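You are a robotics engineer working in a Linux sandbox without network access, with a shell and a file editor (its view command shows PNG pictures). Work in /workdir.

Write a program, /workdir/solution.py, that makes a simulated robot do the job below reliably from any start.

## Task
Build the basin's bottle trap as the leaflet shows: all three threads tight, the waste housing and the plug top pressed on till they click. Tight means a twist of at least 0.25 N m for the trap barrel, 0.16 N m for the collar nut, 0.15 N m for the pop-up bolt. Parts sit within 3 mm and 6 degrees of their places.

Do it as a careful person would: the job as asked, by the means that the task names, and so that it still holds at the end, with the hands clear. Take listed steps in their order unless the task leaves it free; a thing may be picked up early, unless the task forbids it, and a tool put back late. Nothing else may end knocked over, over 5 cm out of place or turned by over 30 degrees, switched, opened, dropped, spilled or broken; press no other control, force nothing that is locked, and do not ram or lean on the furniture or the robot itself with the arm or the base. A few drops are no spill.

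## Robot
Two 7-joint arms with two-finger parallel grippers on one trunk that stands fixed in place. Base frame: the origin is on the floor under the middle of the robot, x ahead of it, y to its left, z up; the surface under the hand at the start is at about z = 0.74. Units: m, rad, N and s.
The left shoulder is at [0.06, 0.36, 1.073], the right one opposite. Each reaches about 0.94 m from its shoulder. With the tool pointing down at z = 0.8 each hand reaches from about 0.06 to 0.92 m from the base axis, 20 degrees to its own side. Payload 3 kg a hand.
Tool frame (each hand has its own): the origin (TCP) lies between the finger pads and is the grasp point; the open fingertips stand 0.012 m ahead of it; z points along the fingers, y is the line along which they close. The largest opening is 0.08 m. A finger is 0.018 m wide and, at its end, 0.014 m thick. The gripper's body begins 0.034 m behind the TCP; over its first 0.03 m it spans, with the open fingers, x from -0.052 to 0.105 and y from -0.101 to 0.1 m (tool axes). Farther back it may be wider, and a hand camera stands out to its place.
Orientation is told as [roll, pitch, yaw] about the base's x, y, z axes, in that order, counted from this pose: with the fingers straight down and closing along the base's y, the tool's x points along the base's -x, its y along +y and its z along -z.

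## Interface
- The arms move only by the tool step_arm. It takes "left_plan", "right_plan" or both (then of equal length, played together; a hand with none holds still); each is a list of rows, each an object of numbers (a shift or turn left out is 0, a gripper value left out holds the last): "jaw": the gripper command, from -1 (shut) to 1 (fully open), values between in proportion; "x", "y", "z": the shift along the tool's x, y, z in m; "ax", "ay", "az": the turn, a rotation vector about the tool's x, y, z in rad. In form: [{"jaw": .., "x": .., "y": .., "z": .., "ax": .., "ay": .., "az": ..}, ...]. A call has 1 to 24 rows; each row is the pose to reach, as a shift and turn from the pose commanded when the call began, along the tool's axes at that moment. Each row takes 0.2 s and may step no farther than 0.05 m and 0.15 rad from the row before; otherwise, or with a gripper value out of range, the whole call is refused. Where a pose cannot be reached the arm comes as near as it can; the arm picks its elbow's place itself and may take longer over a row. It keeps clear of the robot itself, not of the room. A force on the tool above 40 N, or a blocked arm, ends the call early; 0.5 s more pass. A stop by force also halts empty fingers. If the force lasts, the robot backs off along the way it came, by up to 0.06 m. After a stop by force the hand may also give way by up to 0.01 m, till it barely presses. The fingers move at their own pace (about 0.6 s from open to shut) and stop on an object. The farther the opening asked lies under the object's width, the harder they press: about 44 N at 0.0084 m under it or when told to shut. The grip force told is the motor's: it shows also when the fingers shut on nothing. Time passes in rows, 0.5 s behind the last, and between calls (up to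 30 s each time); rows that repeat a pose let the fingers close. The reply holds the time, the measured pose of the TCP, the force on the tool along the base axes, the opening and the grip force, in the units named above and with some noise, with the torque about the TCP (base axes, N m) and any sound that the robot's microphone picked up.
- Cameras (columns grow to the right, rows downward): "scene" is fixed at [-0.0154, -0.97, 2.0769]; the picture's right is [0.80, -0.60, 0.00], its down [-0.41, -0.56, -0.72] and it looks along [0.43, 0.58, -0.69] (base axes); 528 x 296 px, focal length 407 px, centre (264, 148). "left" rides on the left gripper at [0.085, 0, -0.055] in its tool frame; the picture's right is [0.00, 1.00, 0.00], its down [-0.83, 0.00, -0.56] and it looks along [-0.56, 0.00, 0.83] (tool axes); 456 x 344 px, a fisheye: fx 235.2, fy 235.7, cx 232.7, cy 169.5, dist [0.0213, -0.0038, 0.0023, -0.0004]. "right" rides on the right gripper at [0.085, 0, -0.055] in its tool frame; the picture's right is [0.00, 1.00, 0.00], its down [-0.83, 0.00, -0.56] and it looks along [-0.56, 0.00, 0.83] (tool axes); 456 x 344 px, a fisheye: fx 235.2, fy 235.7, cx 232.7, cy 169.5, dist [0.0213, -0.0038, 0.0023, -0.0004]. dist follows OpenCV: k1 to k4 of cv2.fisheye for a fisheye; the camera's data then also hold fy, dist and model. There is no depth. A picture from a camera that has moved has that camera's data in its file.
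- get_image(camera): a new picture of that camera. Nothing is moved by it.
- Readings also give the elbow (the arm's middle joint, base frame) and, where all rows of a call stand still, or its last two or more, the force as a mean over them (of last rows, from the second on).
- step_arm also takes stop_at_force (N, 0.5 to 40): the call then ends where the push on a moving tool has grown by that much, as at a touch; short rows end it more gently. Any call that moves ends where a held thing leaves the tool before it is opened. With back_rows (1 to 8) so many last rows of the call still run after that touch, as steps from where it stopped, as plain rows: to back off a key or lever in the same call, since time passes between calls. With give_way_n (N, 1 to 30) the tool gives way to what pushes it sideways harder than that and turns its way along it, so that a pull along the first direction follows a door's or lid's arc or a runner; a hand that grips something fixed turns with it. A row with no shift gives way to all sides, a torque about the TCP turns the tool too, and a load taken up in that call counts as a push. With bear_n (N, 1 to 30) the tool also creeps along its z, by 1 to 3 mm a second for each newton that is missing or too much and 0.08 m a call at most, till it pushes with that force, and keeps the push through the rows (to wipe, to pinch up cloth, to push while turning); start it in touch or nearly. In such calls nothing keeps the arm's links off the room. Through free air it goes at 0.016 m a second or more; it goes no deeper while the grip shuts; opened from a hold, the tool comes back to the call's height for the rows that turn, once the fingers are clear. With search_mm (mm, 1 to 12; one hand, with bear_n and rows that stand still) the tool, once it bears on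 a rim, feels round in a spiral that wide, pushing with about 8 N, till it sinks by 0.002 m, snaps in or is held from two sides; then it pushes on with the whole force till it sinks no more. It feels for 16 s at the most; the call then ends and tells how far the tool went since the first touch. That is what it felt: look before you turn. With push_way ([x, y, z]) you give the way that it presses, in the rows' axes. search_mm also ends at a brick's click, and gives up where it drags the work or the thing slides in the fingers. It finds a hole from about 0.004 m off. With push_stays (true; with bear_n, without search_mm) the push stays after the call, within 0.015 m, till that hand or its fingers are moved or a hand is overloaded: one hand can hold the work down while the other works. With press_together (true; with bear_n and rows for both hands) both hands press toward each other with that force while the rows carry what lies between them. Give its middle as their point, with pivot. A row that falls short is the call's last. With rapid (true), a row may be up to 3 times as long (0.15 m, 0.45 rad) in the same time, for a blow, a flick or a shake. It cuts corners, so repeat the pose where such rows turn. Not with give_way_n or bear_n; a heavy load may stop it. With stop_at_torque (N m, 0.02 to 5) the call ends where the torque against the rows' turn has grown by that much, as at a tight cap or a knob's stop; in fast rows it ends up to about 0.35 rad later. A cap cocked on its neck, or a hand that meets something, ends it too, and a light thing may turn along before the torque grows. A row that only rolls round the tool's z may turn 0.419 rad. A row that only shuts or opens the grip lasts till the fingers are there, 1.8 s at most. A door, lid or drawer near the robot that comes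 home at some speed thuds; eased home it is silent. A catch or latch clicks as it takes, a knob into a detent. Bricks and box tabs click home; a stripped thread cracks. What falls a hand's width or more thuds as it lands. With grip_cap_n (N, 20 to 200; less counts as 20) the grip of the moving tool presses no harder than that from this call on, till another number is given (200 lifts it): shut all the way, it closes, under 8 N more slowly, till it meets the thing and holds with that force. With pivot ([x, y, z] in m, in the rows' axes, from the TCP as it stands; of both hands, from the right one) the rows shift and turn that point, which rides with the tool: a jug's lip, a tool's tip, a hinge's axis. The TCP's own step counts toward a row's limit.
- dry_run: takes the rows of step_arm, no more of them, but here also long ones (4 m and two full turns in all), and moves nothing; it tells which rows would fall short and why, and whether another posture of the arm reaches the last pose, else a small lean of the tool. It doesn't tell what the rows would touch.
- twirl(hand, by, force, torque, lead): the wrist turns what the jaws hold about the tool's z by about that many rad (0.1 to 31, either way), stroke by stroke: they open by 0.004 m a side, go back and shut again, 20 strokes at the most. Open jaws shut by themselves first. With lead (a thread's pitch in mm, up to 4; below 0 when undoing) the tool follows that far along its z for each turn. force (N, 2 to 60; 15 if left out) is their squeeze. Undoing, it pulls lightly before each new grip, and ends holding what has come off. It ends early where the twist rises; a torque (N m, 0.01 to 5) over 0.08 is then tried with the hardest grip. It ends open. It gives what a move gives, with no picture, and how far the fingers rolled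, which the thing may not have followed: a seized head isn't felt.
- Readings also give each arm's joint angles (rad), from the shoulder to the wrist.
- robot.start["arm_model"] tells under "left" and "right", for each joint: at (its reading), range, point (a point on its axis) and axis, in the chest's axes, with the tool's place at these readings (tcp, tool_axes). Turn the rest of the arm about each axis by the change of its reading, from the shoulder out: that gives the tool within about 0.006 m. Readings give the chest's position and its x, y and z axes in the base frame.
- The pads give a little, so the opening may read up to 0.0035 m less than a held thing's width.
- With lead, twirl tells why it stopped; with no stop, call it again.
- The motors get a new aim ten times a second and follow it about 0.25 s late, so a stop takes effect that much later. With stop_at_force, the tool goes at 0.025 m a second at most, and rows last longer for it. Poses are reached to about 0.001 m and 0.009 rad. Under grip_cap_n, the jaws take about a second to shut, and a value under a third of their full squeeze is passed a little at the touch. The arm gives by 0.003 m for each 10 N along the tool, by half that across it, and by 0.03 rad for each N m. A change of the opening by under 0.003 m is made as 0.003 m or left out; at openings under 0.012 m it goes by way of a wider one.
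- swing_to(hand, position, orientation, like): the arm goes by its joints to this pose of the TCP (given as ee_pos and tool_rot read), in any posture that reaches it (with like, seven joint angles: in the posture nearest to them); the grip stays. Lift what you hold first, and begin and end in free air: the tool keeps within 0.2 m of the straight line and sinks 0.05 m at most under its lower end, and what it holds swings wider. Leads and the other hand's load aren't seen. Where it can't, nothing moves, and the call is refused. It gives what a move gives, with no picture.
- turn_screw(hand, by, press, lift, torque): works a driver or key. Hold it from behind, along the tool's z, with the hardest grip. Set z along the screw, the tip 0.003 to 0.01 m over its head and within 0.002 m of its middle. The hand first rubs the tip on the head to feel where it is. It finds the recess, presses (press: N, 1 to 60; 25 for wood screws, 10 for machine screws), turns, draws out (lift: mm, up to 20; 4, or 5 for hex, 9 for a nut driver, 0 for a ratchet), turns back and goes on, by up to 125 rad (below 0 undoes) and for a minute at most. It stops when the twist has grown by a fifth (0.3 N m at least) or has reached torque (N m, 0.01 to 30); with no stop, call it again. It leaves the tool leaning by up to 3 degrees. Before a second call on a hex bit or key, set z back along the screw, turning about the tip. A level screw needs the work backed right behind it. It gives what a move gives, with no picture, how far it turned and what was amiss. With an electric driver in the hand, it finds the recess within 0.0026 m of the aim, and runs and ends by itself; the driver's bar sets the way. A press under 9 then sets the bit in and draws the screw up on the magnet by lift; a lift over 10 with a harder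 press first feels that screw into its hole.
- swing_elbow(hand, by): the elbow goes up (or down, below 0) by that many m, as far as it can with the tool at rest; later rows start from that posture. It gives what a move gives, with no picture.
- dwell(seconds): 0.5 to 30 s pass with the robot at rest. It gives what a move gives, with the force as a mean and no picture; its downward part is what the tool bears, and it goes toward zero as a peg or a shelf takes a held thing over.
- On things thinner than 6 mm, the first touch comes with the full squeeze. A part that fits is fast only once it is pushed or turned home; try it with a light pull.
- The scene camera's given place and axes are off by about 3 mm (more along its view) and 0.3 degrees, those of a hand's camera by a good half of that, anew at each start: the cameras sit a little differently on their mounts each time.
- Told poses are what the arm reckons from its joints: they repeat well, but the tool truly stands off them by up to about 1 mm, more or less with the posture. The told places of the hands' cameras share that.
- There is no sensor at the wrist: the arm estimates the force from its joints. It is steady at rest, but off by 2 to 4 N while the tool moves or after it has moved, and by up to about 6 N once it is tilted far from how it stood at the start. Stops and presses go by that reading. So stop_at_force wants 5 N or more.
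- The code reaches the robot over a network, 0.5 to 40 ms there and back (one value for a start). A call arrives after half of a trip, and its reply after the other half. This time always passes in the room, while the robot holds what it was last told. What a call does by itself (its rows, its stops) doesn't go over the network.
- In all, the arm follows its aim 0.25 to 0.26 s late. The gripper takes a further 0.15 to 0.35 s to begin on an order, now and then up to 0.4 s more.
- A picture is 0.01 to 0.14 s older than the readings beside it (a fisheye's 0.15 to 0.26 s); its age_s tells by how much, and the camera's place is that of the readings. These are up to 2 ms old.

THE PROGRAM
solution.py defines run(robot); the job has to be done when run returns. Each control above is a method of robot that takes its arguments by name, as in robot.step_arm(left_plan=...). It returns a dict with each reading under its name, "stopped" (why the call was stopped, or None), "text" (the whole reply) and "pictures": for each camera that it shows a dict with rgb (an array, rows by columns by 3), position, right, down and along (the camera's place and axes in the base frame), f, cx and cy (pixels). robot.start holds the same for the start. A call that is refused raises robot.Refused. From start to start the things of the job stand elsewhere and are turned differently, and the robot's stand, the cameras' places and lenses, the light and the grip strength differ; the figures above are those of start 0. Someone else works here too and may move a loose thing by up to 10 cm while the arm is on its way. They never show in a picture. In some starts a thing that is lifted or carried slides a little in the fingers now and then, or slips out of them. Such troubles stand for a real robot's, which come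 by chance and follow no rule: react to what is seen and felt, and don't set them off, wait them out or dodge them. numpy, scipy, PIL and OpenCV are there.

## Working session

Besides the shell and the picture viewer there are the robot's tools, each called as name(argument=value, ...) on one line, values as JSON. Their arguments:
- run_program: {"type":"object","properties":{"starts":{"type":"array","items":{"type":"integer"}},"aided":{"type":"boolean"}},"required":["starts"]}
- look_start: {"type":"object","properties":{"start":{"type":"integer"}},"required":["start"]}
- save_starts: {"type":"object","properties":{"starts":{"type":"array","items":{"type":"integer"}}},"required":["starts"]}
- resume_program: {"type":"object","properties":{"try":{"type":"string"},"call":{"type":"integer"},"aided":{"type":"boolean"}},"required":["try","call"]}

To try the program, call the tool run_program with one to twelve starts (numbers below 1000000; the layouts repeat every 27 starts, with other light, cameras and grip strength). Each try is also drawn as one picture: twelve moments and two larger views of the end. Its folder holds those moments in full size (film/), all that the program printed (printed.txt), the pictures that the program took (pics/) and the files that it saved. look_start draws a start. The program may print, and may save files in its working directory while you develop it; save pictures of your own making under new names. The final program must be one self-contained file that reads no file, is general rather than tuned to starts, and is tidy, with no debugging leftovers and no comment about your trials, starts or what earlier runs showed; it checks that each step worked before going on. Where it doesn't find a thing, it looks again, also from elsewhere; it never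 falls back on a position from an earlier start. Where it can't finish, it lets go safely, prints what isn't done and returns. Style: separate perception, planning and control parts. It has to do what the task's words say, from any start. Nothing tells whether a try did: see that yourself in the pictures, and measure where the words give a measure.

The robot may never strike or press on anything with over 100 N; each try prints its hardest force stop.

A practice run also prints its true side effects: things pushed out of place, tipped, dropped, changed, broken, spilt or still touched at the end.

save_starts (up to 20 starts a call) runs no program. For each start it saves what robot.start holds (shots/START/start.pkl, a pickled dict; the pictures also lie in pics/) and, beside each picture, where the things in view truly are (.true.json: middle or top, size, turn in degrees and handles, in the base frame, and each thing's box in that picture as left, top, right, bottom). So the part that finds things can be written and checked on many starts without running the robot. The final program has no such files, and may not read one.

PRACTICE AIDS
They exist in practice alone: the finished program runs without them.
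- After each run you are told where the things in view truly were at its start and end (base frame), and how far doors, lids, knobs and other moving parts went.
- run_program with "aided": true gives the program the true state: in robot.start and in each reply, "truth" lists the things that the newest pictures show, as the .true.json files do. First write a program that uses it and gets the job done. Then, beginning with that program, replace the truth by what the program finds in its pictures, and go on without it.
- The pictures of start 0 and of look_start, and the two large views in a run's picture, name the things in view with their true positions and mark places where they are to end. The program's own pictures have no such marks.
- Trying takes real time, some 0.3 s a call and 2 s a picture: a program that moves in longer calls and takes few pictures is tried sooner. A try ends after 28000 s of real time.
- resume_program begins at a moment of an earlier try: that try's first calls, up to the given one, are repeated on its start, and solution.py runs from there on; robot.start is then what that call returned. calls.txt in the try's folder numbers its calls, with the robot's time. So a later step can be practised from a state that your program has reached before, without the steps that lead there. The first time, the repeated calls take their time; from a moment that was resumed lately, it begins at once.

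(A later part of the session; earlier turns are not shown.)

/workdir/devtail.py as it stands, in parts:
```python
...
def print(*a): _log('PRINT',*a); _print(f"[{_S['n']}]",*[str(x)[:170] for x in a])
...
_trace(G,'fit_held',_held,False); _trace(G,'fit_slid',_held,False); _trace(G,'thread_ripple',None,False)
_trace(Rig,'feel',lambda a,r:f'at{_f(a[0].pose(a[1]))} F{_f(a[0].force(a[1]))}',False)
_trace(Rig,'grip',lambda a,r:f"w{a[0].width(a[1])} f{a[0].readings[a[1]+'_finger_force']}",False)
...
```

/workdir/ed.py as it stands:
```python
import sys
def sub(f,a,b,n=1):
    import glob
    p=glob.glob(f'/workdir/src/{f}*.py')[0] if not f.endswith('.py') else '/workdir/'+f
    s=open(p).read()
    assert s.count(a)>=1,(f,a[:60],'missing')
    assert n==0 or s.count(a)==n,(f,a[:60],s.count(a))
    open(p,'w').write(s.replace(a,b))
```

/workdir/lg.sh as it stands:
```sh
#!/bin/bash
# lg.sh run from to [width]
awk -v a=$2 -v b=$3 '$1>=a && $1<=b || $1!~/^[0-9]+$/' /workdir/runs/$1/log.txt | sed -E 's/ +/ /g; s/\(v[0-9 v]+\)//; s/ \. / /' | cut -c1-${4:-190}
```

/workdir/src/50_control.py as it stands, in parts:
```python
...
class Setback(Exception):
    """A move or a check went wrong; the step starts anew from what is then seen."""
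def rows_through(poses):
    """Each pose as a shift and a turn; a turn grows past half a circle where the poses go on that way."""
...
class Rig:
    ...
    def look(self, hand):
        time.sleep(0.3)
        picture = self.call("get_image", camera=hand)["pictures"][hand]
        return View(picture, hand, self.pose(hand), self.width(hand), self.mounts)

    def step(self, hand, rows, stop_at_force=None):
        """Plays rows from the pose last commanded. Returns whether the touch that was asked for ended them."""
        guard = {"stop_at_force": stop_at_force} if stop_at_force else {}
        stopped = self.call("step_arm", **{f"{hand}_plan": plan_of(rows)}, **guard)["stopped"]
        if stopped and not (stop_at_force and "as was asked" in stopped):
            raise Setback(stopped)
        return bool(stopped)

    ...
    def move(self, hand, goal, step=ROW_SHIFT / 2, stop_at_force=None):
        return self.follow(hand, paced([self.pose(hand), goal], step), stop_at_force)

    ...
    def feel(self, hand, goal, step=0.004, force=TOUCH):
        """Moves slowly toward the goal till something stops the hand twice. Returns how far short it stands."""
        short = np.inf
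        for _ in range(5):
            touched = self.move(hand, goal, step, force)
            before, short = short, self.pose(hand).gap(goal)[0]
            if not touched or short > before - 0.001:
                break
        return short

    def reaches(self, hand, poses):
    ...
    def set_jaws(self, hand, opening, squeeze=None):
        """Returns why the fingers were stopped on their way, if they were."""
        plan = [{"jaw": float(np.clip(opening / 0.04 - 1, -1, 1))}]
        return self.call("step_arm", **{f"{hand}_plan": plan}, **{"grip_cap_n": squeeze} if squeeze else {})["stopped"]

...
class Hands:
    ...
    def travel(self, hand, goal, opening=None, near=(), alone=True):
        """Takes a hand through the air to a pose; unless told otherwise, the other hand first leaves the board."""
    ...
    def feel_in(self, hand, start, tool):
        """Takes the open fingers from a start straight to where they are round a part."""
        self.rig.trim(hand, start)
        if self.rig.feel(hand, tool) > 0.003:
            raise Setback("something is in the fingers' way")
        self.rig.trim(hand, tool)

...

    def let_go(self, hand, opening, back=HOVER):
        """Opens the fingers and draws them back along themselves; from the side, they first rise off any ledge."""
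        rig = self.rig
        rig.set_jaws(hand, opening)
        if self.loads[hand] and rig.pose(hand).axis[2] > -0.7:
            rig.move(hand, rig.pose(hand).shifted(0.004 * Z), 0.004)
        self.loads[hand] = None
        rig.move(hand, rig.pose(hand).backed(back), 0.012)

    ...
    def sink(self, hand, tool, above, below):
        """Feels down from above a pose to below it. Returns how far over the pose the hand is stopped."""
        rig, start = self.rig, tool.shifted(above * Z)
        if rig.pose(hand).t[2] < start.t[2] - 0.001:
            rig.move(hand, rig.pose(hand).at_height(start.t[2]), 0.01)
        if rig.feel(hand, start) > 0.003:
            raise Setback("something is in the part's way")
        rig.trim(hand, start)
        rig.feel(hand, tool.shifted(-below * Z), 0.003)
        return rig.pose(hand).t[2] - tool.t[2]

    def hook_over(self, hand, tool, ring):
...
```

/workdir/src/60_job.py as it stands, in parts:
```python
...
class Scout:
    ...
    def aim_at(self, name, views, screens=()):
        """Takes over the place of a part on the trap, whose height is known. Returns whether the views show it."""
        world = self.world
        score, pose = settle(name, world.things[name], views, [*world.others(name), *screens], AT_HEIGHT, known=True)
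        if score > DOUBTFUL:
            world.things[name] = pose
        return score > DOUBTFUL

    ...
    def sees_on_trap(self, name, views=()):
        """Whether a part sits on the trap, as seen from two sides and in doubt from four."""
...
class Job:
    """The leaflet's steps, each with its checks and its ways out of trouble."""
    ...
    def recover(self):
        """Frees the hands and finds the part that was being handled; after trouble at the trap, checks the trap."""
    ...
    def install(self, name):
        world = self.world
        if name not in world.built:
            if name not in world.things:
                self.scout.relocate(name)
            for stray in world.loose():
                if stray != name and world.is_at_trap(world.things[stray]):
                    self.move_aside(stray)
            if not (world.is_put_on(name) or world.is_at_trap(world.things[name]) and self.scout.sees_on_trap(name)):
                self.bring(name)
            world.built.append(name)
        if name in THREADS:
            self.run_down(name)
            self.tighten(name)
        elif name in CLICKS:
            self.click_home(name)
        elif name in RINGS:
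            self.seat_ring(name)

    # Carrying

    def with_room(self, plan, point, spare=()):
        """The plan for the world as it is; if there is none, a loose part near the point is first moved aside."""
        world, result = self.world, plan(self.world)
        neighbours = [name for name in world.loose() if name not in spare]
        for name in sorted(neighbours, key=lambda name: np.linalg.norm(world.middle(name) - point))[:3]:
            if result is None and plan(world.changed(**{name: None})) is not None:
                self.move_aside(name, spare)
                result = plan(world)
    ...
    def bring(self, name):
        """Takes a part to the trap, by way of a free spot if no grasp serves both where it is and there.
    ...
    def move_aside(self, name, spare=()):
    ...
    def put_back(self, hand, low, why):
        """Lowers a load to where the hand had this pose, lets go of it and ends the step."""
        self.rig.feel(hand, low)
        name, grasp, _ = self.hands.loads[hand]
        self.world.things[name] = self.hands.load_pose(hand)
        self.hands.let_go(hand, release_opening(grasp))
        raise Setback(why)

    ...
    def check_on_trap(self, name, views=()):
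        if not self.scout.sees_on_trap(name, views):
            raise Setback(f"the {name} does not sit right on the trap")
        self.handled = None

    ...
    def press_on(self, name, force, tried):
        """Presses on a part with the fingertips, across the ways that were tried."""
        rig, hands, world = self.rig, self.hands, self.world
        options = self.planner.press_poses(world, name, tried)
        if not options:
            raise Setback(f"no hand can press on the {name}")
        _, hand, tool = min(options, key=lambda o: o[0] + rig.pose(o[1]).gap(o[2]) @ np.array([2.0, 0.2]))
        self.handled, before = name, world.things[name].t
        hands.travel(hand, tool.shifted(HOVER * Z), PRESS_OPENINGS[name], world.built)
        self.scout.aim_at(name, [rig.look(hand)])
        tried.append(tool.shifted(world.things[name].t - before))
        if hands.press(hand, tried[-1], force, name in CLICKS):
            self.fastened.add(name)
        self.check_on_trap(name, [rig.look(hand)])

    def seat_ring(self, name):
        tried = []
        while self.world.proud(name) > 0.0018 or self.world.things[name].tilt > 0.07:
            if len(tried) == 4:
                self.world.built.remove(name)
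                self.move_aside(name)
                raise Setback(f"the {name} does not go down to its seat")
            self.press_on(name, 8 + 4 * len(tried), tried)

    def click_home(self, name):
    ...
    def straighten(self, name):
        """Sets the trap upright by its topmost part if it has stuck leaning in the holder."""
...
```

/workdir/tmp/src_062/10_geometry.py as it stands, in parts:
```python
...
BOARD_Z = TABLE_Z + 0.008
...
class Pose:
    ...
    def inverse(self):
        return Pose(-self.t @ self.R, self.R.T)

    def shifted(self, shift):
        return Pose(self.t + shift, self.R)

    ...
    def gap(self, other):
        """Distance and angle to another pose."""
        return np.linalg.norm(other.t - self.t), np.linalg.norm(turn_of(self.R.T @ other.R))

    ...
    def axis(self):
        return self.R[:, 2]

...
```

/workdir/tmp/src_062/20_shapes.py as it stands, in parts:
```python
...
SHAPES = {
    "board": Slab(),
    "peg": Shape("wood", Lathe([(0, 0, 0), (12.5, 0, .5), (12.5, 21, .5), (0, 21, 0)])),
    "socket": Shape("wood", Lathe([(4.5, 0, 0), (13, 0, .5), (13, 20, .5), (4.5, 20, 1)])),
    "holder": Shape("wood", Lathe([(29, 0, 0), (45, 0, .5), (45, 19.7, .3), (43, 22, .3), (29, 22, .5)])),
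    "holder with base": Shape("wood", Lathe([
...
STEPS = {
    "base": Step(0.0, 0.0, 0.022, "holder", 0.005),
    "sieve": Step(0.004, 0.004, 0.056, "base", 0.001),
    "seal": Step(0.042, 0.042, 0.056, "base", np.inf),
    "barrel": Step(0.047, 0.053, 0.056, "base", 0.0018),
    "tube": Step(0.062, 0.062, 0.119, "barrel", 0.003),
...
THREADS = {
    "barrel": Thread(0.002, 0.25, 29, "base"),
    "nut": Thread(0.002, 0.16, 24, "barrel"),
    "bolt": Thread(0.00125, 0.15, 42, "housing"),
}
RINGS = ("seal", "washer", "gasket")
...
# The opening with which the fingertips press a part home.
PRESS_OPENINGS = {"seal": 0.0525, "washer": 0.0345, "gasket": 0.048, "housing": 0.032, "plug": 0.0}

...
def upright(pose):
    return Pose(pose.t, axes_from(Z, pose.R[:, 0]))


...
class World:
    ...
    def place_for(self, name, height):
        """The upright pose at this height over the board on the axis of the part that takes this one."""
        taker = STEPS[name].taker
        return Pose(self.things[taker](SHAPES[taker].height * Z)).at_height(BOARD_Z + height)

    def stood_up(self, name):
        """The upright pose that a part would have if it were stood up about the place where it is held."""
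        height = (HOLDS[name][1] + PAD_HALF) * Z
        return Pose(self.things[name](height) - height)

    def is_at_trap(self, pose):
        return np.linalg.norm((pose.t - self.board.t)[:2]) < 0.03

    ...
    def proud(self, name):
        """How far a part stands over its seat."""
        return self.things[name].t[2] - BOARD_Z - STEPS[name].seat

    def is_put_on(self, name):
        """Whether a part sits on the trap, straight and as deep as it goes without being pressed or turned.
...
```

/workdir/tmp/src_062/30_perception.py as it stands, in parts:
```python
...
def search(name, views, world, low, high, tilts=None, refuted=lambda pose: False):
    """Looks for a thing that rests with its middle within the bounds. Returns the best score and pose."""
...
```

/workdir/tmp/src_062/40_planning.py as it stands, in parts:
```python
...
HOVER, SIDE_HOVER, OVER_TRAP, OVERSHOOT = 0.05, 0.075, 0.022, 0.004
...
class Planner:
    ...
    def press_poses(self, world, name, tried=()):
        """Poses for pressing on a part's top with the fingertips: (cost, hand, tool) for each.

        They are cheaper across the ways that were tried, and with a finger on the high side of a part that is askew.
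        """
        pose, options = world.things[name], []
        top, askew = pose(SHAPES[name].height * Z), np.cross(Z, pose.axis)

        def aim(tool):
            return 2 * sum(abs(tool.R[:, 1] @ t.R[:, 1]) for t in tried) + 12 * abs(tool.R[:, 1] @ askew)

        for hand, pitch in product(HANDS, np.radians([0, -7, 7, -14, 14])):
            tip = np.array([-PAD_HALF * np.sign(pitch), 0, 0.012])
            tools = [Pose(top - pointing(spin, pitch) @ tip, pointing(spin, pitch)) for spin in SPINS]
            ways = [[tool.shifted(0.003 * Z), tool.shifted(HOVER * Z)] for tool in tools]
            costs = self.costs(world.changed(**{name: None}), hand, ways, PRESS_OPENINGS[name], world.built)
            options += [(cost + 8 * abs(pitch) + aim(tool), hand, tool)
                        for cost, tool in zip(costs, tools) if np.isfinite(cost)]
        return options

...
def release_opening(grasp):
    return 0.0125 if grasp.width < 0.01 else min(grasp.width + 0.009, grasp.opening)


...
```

```bash
cd /workdir && ./lg.sh 064_start447 105 330 170 | grep -v 'travel\|_leave\|look_at\|swing\| push ' | cut -c1-190 | head -120
```

```text
 105 170 fit_on_trap sieve  -> (0.488 <788.7 -31.1 751.8 t0.0 x-0>) mid[0.7887, -0.0311, 0.7808] TRUTH [0.789, -0.031, 0.781] t0 y-92.0 
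 105 170 ===== seal real1260 cpu251
 105 170 inspect seal
 105 170 to_trap seal -> Carry(0.3 right G<26.3 7.0 14.0 t180.0 x105>w0.0036) cpu2
 111 183 refit seal <721.6 104.2 756.7 t0.0 x-156>  -> (0.693 <722.4 104.1 756.7 t0.0 x-156>) mid[0.7224, 0.1041, 0.7591] TRUTH [0.722, 0.105, 0.759] t0 y-90.0 
 114 185 refit seal <722.4 104.1 756.7 t0.0 x-156>  -> (0.731 <722.4 104.2 756.6 t0.0 x-156>) mid[0.7224, 0.1042, 0.759] TRUTH [0.722, 0.105, 0.759] t0 y-90.0 
 114 185 take right seal G<26.3 7.0 14.0 t180.0 x105>w0.0036
 118 191 feel right <701.2 87.2 770.6 t180.0 x-51> -> 0.0009743 at<701.7 87.2 769.8 t179.9 x-51> F[-0.8, -0.3, 1.4] 
 120 193 grip right 0.0036 20 -> None w0.0036 f34.1 
 122 195 fit_held seal <0.0 -27.2 14.0 t180.0 x105>  -> (0.733 <0.3 -26.8 14.2 t179.8 x105>) d[0.0003, 0.0004, 0.0002] a0.004 mid[0.7219, 0.1039, 0.7891] TRUTH [0.722, 0.
 122 195 hold_as right <0.3 -26.8 14.2 t179.8 x105>
 122 195 put_on right seal [24]
 128 202 fit_held seal <0.3 -26.8 14.2 t179.8 x105>  -> (0.7424 <0.6 -26.5 14.3 t179.7 x105>) d[0.0003, 0.0003, 0.0002] a0.001 mid[0.7887, -0.0308, 0.8343] TRUTH [0.789, 
 128 202 hold_as right <0.6 -26.5 14.3 t179.7 x105>
 128 202 fit_slid seal <0.3 -26.8 14.2 t179.8 x105>  -> (0.7449 <1.2 -26.0 14.2 t179.7 x105>) d[0.0009, 0.0007, 0.0001] a0.003 mid[0.7886, -0.0315, 0.8344] TRUTH [0.789, 
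 128 202 aim_at base  ((seal <790.0 -31.2 831.2 t0.3 x-119>) (seal <788.7 -30.8 831.9 t0.0 x-165>)) -> True <790.2 -31.5 747.6 t0.2 x-0>TRUTH [0.79, -0.031, 0.776] t0 y-9
 128 202 lower right <766.8 -44.0 816.0 t179.7 x-60> 0.002396 inf
 129 206 feel right <766.8 -44.0 821.4 t179.7 x-60> -> 0.0004663 at<767.3 -44.0 821.4 t179.7 x-60> F[0.0, -1.4, -0.2] 
 131 209 feel right <766.8 -44.0 812.0 t179.7 x-60> 0.003 -> 0.004784 at<767.1 -44.2 816.8 t179.7 x-60> F[0.3, -1.6, 0.8] 
 131 209 sink right <766.8 -44.0 816.0 t179.7 x-60> 0.005396 0.004 -> 0.0007716 
 131 209 let_go right 0.0125
 138 218 fit_on_trap seal  -> (0.701 <790.3 -31.7 797.1 t14.0 x1>) mid[0.7905, -0.0322, 0.7994] TRUTH [0.79, -0.031, 0.8] t13 y-102.0 
 138 218 press_on seal 8 ()
 142 223 aim_at seal  -> True <790.5 -31.4 797.1 t14.0 x1>TRUTH [0.79, -0.031, 0.8] t13 y-102.0 
 142 223 press right <798.1 -30.6 814.7 t173.0 x15> 8 False
 146 229 feel right <798.1 -30.6 802.7 t173.0 x15> 0.003 -> 0.01827 at<798.5 -30.2 821.0 t172.8 x15> F[-2.8, 1.9, 2.4] 
 157 242 fit_on_trap seal  -> (0.7237 <789.9 -31.2 796.0 t12.8 x-1>) mid[0.7904, -0.031, 0.7984] TRUTH [0.79, -0.03, 0.799] t12 y-97.0 
 157 242 press_on seal 12 (<798.1 -30.6 814.7 t173.0 x15>)
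 161 247 aim_at seal  -> True <790.0 -31.2 796.1 t12.8 x-1>TRUTH [0.79, -0.03, 0.799] t12 y-97.0 
 161 247 press right <789.1 -23.6 813.8 t173.0 x-75> 12 False
 166 254 feel right <789.1 -23.6 801.8 t173.0 x-75> 0.003 -> 0.01961 at<789.1 -23.8 821.4 t173.0 x-75> F[-1.9, 0.5, 2.7] 
 178 268 fit_on_trap seal  -> (0.727 <791.5 -31.3 796.9 t16.1 x1>) mid[0.7913, -0.0307, 0.7992] TRUTH [0.79, -0.03, 0.8] t14 y-96.0 
 178 268 press_on seal 16 (<798.1 -30.6 814.7 t173.0 x15> <789.1 -23.6 813.8 t173.0 x-75>)
 182 273 aim_at seal  -> True <791.8 -31.2 796.8 t15.9 x1>TRUTH [0.79, -0.03, 0.8] t14 y-96.0 
 182 273 press right <798.6 -28.0 814.4 t173.0 x15> 16 False
 185 279 feel right <798.6 -28.0 802.4 t173.0 x15> 0.003 -> 0.007321 at<799.1 -27.6 809.7 t173.0 x15> F[-0.6, -1.3, 1.9] 
 197 294 fit_on_trap seal  -> (0.7003 <791.4 -31.2 796.4 t14.6 x1>) mid[0.7913, -0.0307, 0.7987] TRUTH [0.79, -0.03, 0.799] t12 y-98.0 
 197 294 press_on seal 20 (<798.1 -30.6 814.7 t173.0 x15> <789.1 -23.6 813.8 t173.0 x-75> <798.6 -28.0 814.4 t173.0 x15>)
 201 301 aim_at seal  -> True <791.2 -31.0 796.3 t14.5 x0>TRUTH [0.79, -0.03, 0.799] t12 y-98.0 
 201 301 press right <798.0 -27.9 814.0 t173.0 x-165> 20 False
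 206 308 feel right <798.0 -27.9 802.0 t173.0 x-165> 0.003 -> 0.01271 at<798.4 -28.0 814.7 t172.9 x-165> F[-0.7, -0.1, 1.6] 
 219 323 fit_on_trap seal  -> (0.6708 <791.1 -30.4 795.4 t9.7 x-0>) mid[0.7915, -0.0303, 0.7978] TRUTH [0.791, -0.03, 0.798] t9 y-98.0 
 219 323 move_aside seal
 219 323 inspect seal
 219 323 to_free_spot -> Carry(8.5 right G<-2.0 -27.2 16.4 t138.0 x-0>w0.0036) 
 226 334 take right seal G<-2.0 -27.2 16.4 t138.0 x-0>w0.0036
 229 339 feel right <792.7 -57.3 813.1 t147.3 x2> -> 0.0009876 at<793.6 -57.4 813.4 t147.3 x2> F[-1.8, 0.0, 3.0] 
 232 343 grip right 0.0036 20 -> None w0.0026 f20.8 
 234 344 fit_held seal <-9.5 -27.2 13.6 t138.0 x-0>  -> (0.3388 <-9.4 -26.4 13.9 t138.2 x-0>) d[0.0001, 0.0008, 0.0003] a0.004 mid[0.7922, -0.0322, 0.8264] TRUTH [0.793, 
 234 344 fit_slid seal <-9.5 -27.2 13.6 t138.0 x-0>  -> (0.3668 <-10.9 -24.5 21.5 t118.9 x24>) d[-0.0013, 0.0027, 0.0079] a0.423 mid[0.7958, -0.0339, 0.819] TRUTH [0.793,
 234 344 hold_as right <-9.4 -26.4 13.9 t138.2 x-0>
 236 347 settle base <790.2 -31.5 747.6 t0.2 x-0> 1 -> 0.2319 TRUTH [0.792, -0.035, 0.813] t4 y-96.0
 236 347 settle base <790.2 -31.5 784.8 t0.2 x-0> 1 -> 0.1383 TRUTH [0.792, -0.035, 0.813] t4 y-96.0
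 236 347 sees_taker_risen right 0.03718 -> False 
 236 347 set_down right [96]
 238 352 PRINT While fitting the seal: the right arm fell short of its aim
 238 352 recover
 238 352 set_down right
 240 357 STOPPED stopped in row 21 (right hand): the force on the tool passed its limit at 51 N (the readings are from after the stop); the commanded pose is now the meas
 240 357 PRINT While fitting the seal: stopped in row 21 (right hand): the force on the tool passed its limit at 51 N (the readings are from after the stop); the commande
 240 357 recover
 240 357 set_down right
 243 368 PRINT While fitting the seal: the right arm fell short of its aim
 243 368 recover
 243 368 set_down right
 245 395 PRINT While fitting the seal: the right hand has no free way
 245 395 recover
 245 395 set_down right
 248 414 PRINT While fitting the seal: the right arm fell short of its aim
 248 414 recover
 248 414 set_down right
 250 420 PRINT While fitting the seal: the right arm fell short of its aim
 250 420 recover
 250 420 set_down right
 252 424 PRINT While fitting the seal: the right arm fell short of its aim
 252 424 recover
 252 424 set_down right
 254 430 STOPPED stopped in row 23 (right hand): the force on the tool passed its limit at 48 N (the readings are from after the stop); the commanded pose is now the meas
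 254 430 PRINT While fitting the seal: stopped in row 23 (right hand): the force on the tool passed its limit at 48 N (the readings are from after the stop); the commande
 254 430 recover
 254 430 set_down right
 257 441 PRINT While fitting the seal: the right arm fell short of its aim
 257 441 recover
 257 441 set_down right
 259 447 STOPPED stopped in row 21 (right hand): the force on the tool passed its limit at 40 N (the readings are from after the stop); the commanded pose is now the meas
 259 447 PRINT While fitting the seal: stopped in row 21 (right hand): the force on the tool passed its limit at 40 N (the readings are from after the stop); the commande
 259 447 recover
 259 447 set_down right
 263 460 STOPPED stopped in row 4 (right hand): the force on the tool passed its limit at 40 N (the readings are from after the stop); the commanded pose is now the measu
 263 460 PRINT While fitting the seal: stopped in row 4 (right hand): the force on the tool passed its limit at 40 N (the readings are from after the stop); the commanded
 263 460 recover
 263 460 set_down right
 265 464 PRINT While fitting the seal: the right arm fell short of its aim
 265 464 PRINT Stopping: gave up fitting the seal
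 265 464 set_down right
 267 469 STOPPED stopped in row 21 (right hand): the force on the tool passed its limit at 40 N (the readings are from after the stop); the commanded pose is now the meas
 267 469 PRINT While clearing the hands: stopped in row 21 (right hand): the force on the tool passed its limit at 40 N (the readings are from after the stop); the comman
 267 469 set_down right
 269 474 STOPPED stopped in row 16 (right hand): the force on the tool passed its limit at 40 N (the readings are from after the stop); the commanded pose is now the meas
 269 474 PRINT While clearing the hands: stopped in row 16 (right hand): the force on the tool passed its limit at 40 N (the readings are from after the stop); the comman
 269 474 set_down right
 272 484 STOPPED stopped in row 16 (right hand): the held thing left the tool; the commanded pose is now the measured one
 272 484 PRINT While clearing the hands: stopped in row 16 (right hand): the held thing left the tool; the commanded pose is now the measured one
 272 484 PRINT Not done: seal, barrel, tube, washer, nut, housing, gasket, flange, bolt, plug
```

```bash
cd /workdir && ./lg.sh 064_start447 142 219 170 | grep ' push \| press ' | cut -c1-120
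```

```text
 142 223 press right <798.1 -30.6 814.7 t173.0 x15> 8 False
 147 230 push right 0.0025 -> None z0.8179 F[-2.4, 2.1, 2.9] 
 148 231 push right 0.0025 -> None z0.8170 F[-3.1, 1.3, 4.9] 
 149 232 push right 0.0025 -> None z0.8163 F[-1.5, 1.9, 7.7] 
 150 234 push right 0.0025 -> None z0.8155 F[-2.2, 2.3, 9.6] 
 151 235 push right -0.012 -> None z0.8222 F[-3.7, 0.7, 0.9] 
 161 247 press right <789.1 -23.6 813.8 t173.0 x-75> 12 False
 167 255 push right 0.0025 -> None z0.8207 F[-2.3, 0.7, 5.6] 
 168 256 push right 0.0025 -> None z0.8170 F[-2.2, 0.9, 5.0] 
 169 257 push right 0.0025 -> None z0.8164 F[-3.4, 0.1, 8.0] 
 170 259 push right 0.0025 -> None z0.8162 F[-3.6, 0.4, 11.0] 
 171 260 push right 0.0025 -> None z0.8159 F[-5.4, -0.3, 16.0] 
 172 261 push right -0.0145 -> None z0.8226 F[-0.6, 1.0, 1.7] 
 182 273 press right <798.6 -28.0 814.4 t173.0 x15> 16 False
 186 280 push right 0.0025 -> None z0.8094 F[-1.5, -1.9, 5.3] 
 187 281 push right 0.0025 -> None z0.8092 F[-2.0, -1.8, 8.8] 
 188 282 push right 0.0025 -> None z0.8090 F[-2.5, -2.0, 10.9] 
 189 284 push right 0.0025 -> None z0.8087 F[-4.8, -1.7, 15.7] 
 190 285 push right 0.0025 -> None z0.8086 F[-6.6, -2.6, 18.9] 
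 191 286 push right -0.0145 -> None z0.8113 F[-0.2, -0.9, 0.1] 
 201 301 press right <798.0 -27.9 814.0 t173.0 x-165> 20 False
 207 309 push right 0.0025 -> None z0.8145 F[-0.2, -0.3, 5.1] 
 208 310 push right 0.0025 -> None z0.8143 F[-0.6, -0.4, 8.0] 
 209 312 push right 0.0025 -> None z0.8142 F[-2.0, -1.1, 10.9] 
 210 313 push right 0.0025 -> None z0.8140 F[-3.7, -2.1, 15.8] 
 211 314 push right 0.0025 -> None z0.8136 F[-5.2, -3.0, 19.1] 
 212 315 push right 0.0025 -> None z0.8134 F[-7.4, -4.2, 22.2] 
 213 316 push right -0.017 -> None z0.8167 F[-0.7, -0.4, 0.1] 
```

```bash
cd /workdir && cat > tmp/ringpress.py <<'E'
import glob,re
for f in sorted(glob.glob('runs/0[4-6]*/log.txt')):
    L=open(f).read().split('\n'); last={}
    for i,l in enumerate(L):
        m=re.search(r'fit_on_trap (\w+) .*-> \((\S+) <(\S+) (\S+) (\S+) t(\S+)',l)
        if m: last[m[1]]=(m[5],m[6])
        m=re.search(r'press_on (seal|washer|gasket) (\d+)',l)
        if m:
            z=None;p=None;after=None
            for k in L[i+1:i+80]:
                a=re.search(r' press \w+ <\S+ \S+ \S+ t(\S+)',k)
                if a and not p:p=a[1]
                a=re.search(r'push \w+ 0.0025 -> None z(\S+)',k)
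                if a:z=a[1]
                a=re.search(r'fit_on_trap (\w+) .*-> \((\S+) <(\S+) (\S+) (\S+) t(\S+)',k)
                if a and p: after=(a[5],a[6]);break
            print(f[5:18],l.split()[0],m[1],m[2],last.get(m[1]),'pitch',p,'z',z,'->',after)
E
python tmp/ringpress.py
```

```text
040_start15/l 476 washer 8 ('900.4', '17.1') pitch 173.0 z 0.9243 -> ('900.6', '19.6')
040_start4/lo 362 washer 8 ('900.0', '17.2') pitch 180.0 z 0.8856 -> ('866.1', '0.1')
051_start271/ 325 washer 8 ('902.3', '0.1') pitch 180.0 z 0.9246 -> ('899.6', '29.7')
051_start294/ 414 washer 8 ('873.1', '0.0') pitch 180.0 z None -> ('867.2', '0.1')
056_start322/ 378 washer 8 ('898.2', '11.3') pitch 180.0 z 0.8860 -> ('866.6', '0.1')
058_start325/ 113 seal 8 ('795.4', '8.9') pitch 180.0 z 0.8066 -> ('790.4', '0.1')
058_start329/ 116 seal 8 ('795.0', '10.3') pitch 180.0 z 0.8070 -> ('789.6', '0.2')
058_start347/ 131 seal 8 ('797.4', '16.2') pitch 180.0 z 0.8160 -> ('797.4', '14.0')
058_start347/ 149 seal 12 ('797.4', '14.0') pitch 180.0 z 0.8072 -> ('790.1', '0.2')
060_start375/ 421 washer 8 ('883.3', '0.2') pitch 180.0 z 0.8865 -> ('866.3', '0.1')
062_start379/ 344 washer 8 ('900.6', '18.3') pitch 180.0 z 0.8872 -> ('866.6', '0.0')
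062_start385/ 113 seal 8 ('796.5', '12.2') pitch 180.0 z 0.8072 -> ('790.5', '0.3')
064_start447/ 138 seal 8 ('797.1', '14.0') pitch 173.0 z 0.8155 -> ('796.0', '12.8')
064_start447/ 157 seal 12 ('796.0', '12.8') pitch 173.0 z 0.8159 -> ('796.9', '16.1')
064_start447/ 178 seal 16 ('796.9', '16.1') pitch 173.0 z 0.8086 -> ('796.4', '14.6')
064_start447/ 197 seal 20 ('796.4', '14.6') pitch 173.0 z 0.8134 -> ('795.4', '9.7')
```

```bash
cd /workdir && cat > tmp/ed_067.py <<'E'
import sys; sys.path.insert(0,'/workdir')
from ed import sub
sub('50','''        """Moves slowly toward the goal till something stops the hand twice. Returns how far short it stands."""
        short = np.inf
        for _ in range(5):
            touched = self.move(hand, goal, step, force)
            before, short = short, self.pose(hand).gap(goal)[0]
            if not touched or short > before - 0.001:
                break
        return short
''','''        """Moves slowly toward the goal till something stops the hand twice. Returns the pose at which it stopped.

        Where the hand is held back too softly for a touch to be felt, its aim is taken back to that pose.
        """
        short = np.inf
        for _ in range(5):
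            touched, end = self.move(hand, goal, step, force), self.pose(hand)
            before, short = short, end.gap(goal)[0]
            if not touched or short > before - 0.001:
                break
        if not touched and short > 0.0015:
            self.step(hand, rows_through([goal.inverse() @ end]))
        return end
''')
sub('50','''        if self.rig.feel(hand, tool) > 0.003:''','''        if self.rig.feel(hand, tool).gap(tool)[0] > 0.003:''')
sub('50','''        if rig.feel(hand, start) > 0.003:''','''        if rig.feel(hand, start).gap(start)[0] > 0.003:''')
sub('50','''        rig.feel(hand, tool.shifted(-below * Z), 0.003)
        return rig.pose(hand).t[2] - tool.t[2]
''','''        return rig.feel(hand, tool.shifted(-below * Z), 0.003).t[2] - tool.t[2]
''')
sub('50','''    def let_go(self, hand, opening, back=HOVER):
        """Opens the fingers and draws them back along themselves; from the side, they first rise off any ledge."""
        rig = self.rig
        rig.set_jaws(hand, opening)
        if self.loads[hand] and rig.pose(hand).axis[2] > -0.7:
            rig.move(hand, rig.pose(hand).shifted(0.004 * Z), 0.004)
        self.loads[hand] = None
''','''    def let_go(self, hand, opening, back=HOVER, rise=0.0):
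        """Opens the fingers and draws them back along themselves; from the side, they first rise this much."""
        rig = self.rig
        rig.set_jaws(hand, opening)
        self.loads[hand] = None
        if rise and rig.pose(hand).axis[2] > -0.7:
            rig.move(hand, rig.pose(hand).shifted(rise * Z), 0.004)
''')
sub('60','''        hands.let_go(hand, release_opening(grasp))
        self.check_on_trap(name, [rig.look(hand)])''','''        hands.let_go(hand, release_opening(grasp), rise=0.003)
        self.check_on_trap(name, [rig.look(hand)])''')
sub('60','''            if not (world.is_put_on(name) or world.is_at_trap(world.things[name]) and self.scout.sees_on_trap(name)):
                self.bring(name)''','''            if not (world.is_put_on(name) or world.is_at_trap(world.things[name]) and self.sits_after_all(name)):
                self.bring(name)''')
sub('60','''    # Carrying
''','''    def sits_after_all(self, name):
        """Looks again at a part that seemed to sit wrongly; a threaded one that leans is first set upright."""
        if self.scout.sees_on_trap(name):
            return True
        if name not in THREADS or not 0.05 < self.world.things[name].tilt < 0.3:
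            return False
        self.world.built.append(name)
        self.handled = name
        self.straighten(name)
        self.world.built.remove(name)
        return self.scout.sees_on_trap(name)

    # Carrying
''')
sub('20','''    def stood_up(self, name):''','''    def press_point(self, name):
        """The middle of a part's top. A ring is pressed round the axis of its taker, which the fingers have to pass."""
        top = self.things[name](SHAPES[name].height * Z)
        return self.place_for(name, top[2] - BOARD_Z).t if name in RINGS else top

    def stood_up(self, name):''')
sub('20','''{"seal": 0.0525, "washer": 0.0345, "gasket": 0.048,''','''{"seal": 0.0528, "washer": 0.0345, "gasket": 0.049,''')
sub('40','''        They are cheaper across the ways that were tried, and with a finger on the high side of a part that is askew.
        """
        pose, options = world.things[name], []
        top, askew = pose(SHAPES[name].height * Z), np.cross(Z, pose.axis)

        def aim(tool):
            return 2 * sum(abs(tool.R[:, 1] @ t.R[:, 1]) for t in tried) + 12 * abs(tool.R[:, 1] @ askew)
''','''        They are cheaper with a finger on the high side of a part that is askew, else across the ways that were tried.
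        """
        top, askew, options = world.press_point(name), np.cross(Z, world.things[name].axis), []

        def aim(tool):
            return sum(abs(tool.R[:, 1] @ t.R[:, 1]) for t in tried[-1:]) * 2 + 30 * abs(tool.R[:, 1] @ askew)
''')
sub('60','''        self.handled, before = name, world.things[name].t
        hands.travel(hand, tool.shifted(HOVER * Z), PRESS_OPENINGS[name], world.built)
        self.scout.aim_at(name, [rig.look(hand)])
        tried.append(tool.shifted(world.things[name].t - before))
''','''        self.handled, before = name, world.press_point(name)
        hands.travel(hand, tool.shifted(HOVER * Z), PRESS_OPENINGS[name], world.built)
        self.scout.aim_at(STEPS[name].taker if name in RINGS else name, [rig.look(hand)])
        tried.append(tool.shifted(world.press_point(name) - before))
''')
sub('60','''    def seat_ring(self, name):
        tried = []
        while self.world.proud(name) > 0.0018 or self.world.things[name].tilt > 0.07:
            if len(tried) == 4:
                self.world.built.remove(name)
                self.move_aside(name)
                raise Setback(f"the {name} does not go down to its seat")
            self.press_on(name, 8 + 4 * len(tried), tried)
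''','''    def seat_ring(self, name):
        """Presses a ring down that has stuck on its way. What it then lacks, the next part's rim has to push it."""
        tried = []
        while len(tried) < 4 and (self.world.proud(name) > 0.0018 or self.world.things[name].tilt > 0.07):
            self.press_on(name, 8 + 3 * len(tried), tried)
''')
E
python tmp/ed_067.py && sed -i "s/_trace(Rig,'feel',lambda a,r:f'at{_f(a\[0\].pose(a\[1\]))} F/_trace(Rig,'feel',lambda a,r:f'at{_f(a[0].pose(a[1]))} F/" devtail.py && ls runs/064_start447/*.pkl runs/064_start438/*.pkl runs/064_start448/*.pkl; ls tmp/x_*; cat tmp/x_wig.py | head -30; cat mk.py
```

```text
runs/064_start438/saved.pkl
runs/064_start438/state121.pkl
runs/064_start438/state179.pkl
runs/064_start438/state233.pkl
runs/064_start438/state280.pkl
runs/064_start438/state327.pkl
runs/064_start438/state374.pkl
runs/064_start438/state419.pkl
runs/064_start438/state469.pkl
runs/064_start438/state49.pkl
runs/064_start438/state516.pkl
runs/064_start438/state88.pkl
runs/064_start447/saved.pkl
runs/064_start447/state105.pkl
runs/064_start447/state49.pkl
runs/064_start447/state73.pkl
runs/064_start448/saved.pkl
runs/064_start448/state106.pkl
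runs/064_start448/state199.pkl
runs/064_start448/state221.pkl
runs/064_start448/state243.pkl
runs/064_start448/state265.pkl
runs/064_start448/state352.pkl
runs/064_start448/state49.pkl
runs/064_start448/state74.pkl
tmp/x_base.py
tmp/x_stuck.py
tmp/x_wig.py
def _wig(self,hand,tool,r=0.002):
    ring=[tool.shifted(r*heading(a)) for a in np.linspace(0,2.5*np.pi,16)]
    self.rig.follow(hand,[tool,*ring,tool,tool])
def _tt(self,hand,name):
    self.rig.look(hand); t=_S['truth'].get(name); return (t['tilt'],round(t['centre'][2]*1000)) if t else None
_lower=Hands.lower; _hook=Hands.hook_over
OFFS=[(0,0),(0,1.6),(1.6,0),(0,-1.6),(-1.6,0),(0,2.6),(2.6,0),(0,-2.6)]
def _exp(self,hand,tool,go):
    name=self.loads[hand].name; rig=self.rig; over=rig.pose(hand)
    ring=tool@self.loads[hand].grasp.tool.inverse(); inw=unit((ring.t-tool.t)*(1,1,0)); side=np.cross(Z,inw); out=[]
    for a,b in OFFS:
        d=(a*inw+b*side)/1000; t=tool.shifted(d)
        go(t,d); z=rig.pose(hand).t[2]-t.t[2]; A=_tt(self,hand,name)
        _wig(self,hand,t.shifted((max(z,0)+0.0008)*Z)); rig.feel(hand,t.shifted(-OVERSHOOT*Z),0.002); z2=rig.pose(hand).t[2]-t.t[2]; B=_tt(self,hand,name)
        rig.move(hand,rig.pose(hand).shifted(0.018*Z),0.006); C=_tt(self,hand,name)
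        _log('EXP',name,f'{a:4} {b:4} z{z*1000:.1f} {A} -> z{z2*1000:.1f} {B} free {C}')
def _lo(self,hand,tool,entry,slack):
    if self.loads[hand] and self.loads[hand].name=='seal': _exp(self,hand,tool,lambda t,d:_lower(self,hand,t,entry,slack))
    return _lower(self,hand,tool,entry,slack)
def _ho(self,hand,tool,ring):
    _exp(self,hand,tool,lambda t,d:_hook(self,hand,t,ring.shifted(d)))
    return _hook(self,hand,tool,ring)
Hands.lower=_lo; Hands.hook_over=_ho
_inst=Job.install
def _i2(self,name):
    if name=='nut': raise KeyError('end')
    _inst(self,name)
Job.install=_i2
import sys,glob
src=''.join(open(f).read() for f in sorted(glob.glob('/workdir/src/*.py')))
if sys.argv[1]=='dev':
    res=sys.argv[2] if len(sys.argv)>2 and sys.argv[2]!='-' else None
    src+=f'\nRESUME={res!r}\n'+open('/workdir/devtail.py').read()
    if len(sys.argv)>3: src+='\n'+open(sys.argv[3]).read()
open('/workdir/solution.py','w').write(src); compile(src,'s','exec')
```

```bash
cd /workdir && cat > tmp/mkx.sh <<'E'
#!/bin/bash
# mkx.sh NAME STOP_AT [more.py]: the part NAME is at the trap; ends before step STOP_AT, or after 4 setbacks
cat > tmp/x_gen.py <<F
def EXTRA(job):
    job.hands.at_work.update(left=True,right=True); w=job.world
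    if '$1'!='-':
        w.things['$1']=w.place_for('$1',STEPS['$1'].rest); job.handled='$1'; job.scout.close_views.pop('$1',None); job.recover()
_inst=Job.install; _cnt=[0]
def _i2(self,name):
    _cnt[0]+=1
    if name=='$2' or _cnt[0]>7: raise KeyError('end')
    _inst(self,name)
Job.install=_i2
_rec=Job.recover; _rc=[0]
def _r2(self):
    _rc[0]+=1
    if _rc[0]>5: raise KeyError('end')
    _rec(self)
Job.recover=_r2
F
[ -n "$3" ] && cat $3 >> tmp/x_gen.py
true
E
chmod +x tmp/mkx.sh; tmp/mkx.sh seal tube; python mk.py dev /workdir/runs/064_start447/state105.pkl tmp/x_gen.py; sed -n 130,140p runs/064_start447/calls.txt | cut -c1-150
```

```text
130 207.8 s step_arm
131 209.3 s step_arm
132 210.9 s step_arm
133 212.9 s step_arm
134 213.2 s get_image
135 214.5 s step_arm
136 214.6 s dry_run
137 217.8 s step_arm
138 218.1 s get_image
139 221.7 s step_arm
140 221.8 s dry_run
```

resume_program(try="064_start447", call=138, aided=true)

```text
start 447: the program ran to its end; ended at 734 s after 275 calls; force stops 0; side effects: none; picture: runs/067_start447/film.png
truly, at the start (base frame, m): hair sieve middle [0.691, 0.213, 0.777], turned -33.0 degrees; base seal middle [0.722, 0.105, 0.759], turned -90.0 degrees; dip tube middle [0.838, 0.041, 0.797], turned -164.0 degrees; tube washer middle [0.881, 0.222, 0.751], turned -136.0 degrees; waste gasket middle [0.722, -0.255, 0.76], turned -90.0 degrees; strainer flange middle [0.692, 0.004, 0.757], turned -118.0 degrees; trap barrel middle [0.778, 0.259, 0.772], turned 80.0 degrees; collar nut middle [0.775, -0.343, 0.758], turned 89.0 degrees; waste housing middle [0.819, -0.135, 0.769], turned 123.0 degrees; pop-up bolt middle [0.685, -0.091, 0.759], turned 30.0 degrees; plug top middle [0.858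, -0.388, 0.758], turned 122.0 degrees; trap base middle [0.79, -0.03, 0.776], turned -90.0 degrees
truly, at the end (base frame, m): base seal middle [0.791, -0.03, 0.792], turned 152.0 degrees; dip tube middle [0.701, 0.283, 0.797], turned -164.0 degrees; tube washer middle [0.881, 0.222, 0.751], turned -136.0 degrees; waste gasket middle [0.722, -0.255, 0.76], turned -90.0 degrees; strainer flange middle [0.692, 0.004, 0.757], turned -118.0 degrees; trap barrel middle [0.806, -0.038, 0.831], turned -28.0 degrees; collar nut middle [0.775, -0.343, 0.758], turned 89.0 degrees; waste housing middle [0.819, -0.135, 0.769], turned 123.0 degrees; pop-up bolt middle [0.685, -0.097, 0.759], turned -88.0 degrees; plug top middle [0.858, -0.388, 0.758], turned 122.0 degrees; trap base middle [0.791, -0.03, 0.776], turned 161.0 degrees; grey draining board middle [0.79, -0.03, 0.755], turned -90.0 degrees; bottle trap leaflet middle [1.067, -0.135, 0.873], turned -92.0 degrees; green draining board middle [0.99, 0.034, 0.602], turned 180.0 degrees
[213] While fitting the barrel: the barrel does not sit right on the trap
[343] The barrel is tight with a twist of 0.41 N m
Traceback (most recent call last):
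  File "solution.py", line 2925, in run
    if name not in job.done: job.attempt(lambda:job.build_up_to(name),f'fitting the {name}')
                             ~~~~~~~~~~~^^^^^^^^^^^^^^^^^^^^^^^^^^^^^^^^^^^^^^^^^^^^^^^^^^^^
  File "solution.py", line 2392, in attempt
    return action()
  File "solution.py", line 2925, in <lambda>
    if name not in job.done: job.attempt(lambda:job.build_up_to(name),f'fitting the {name}')
                                                ~~~~~~~~~~~~~~~^^^^^^
  File "solution.py", line 2382, in build_up_to
    self.install(name)
    ~~~~~~~~~~~~^^^^^^
  File "solution.py", line 2939, in _i2
    if name=='tube' or _cnt[0]>7: raise KeyError('end')
                                  ^^^^^^^^^^^^^^^^^^^^^
KeyError: 'end'
```

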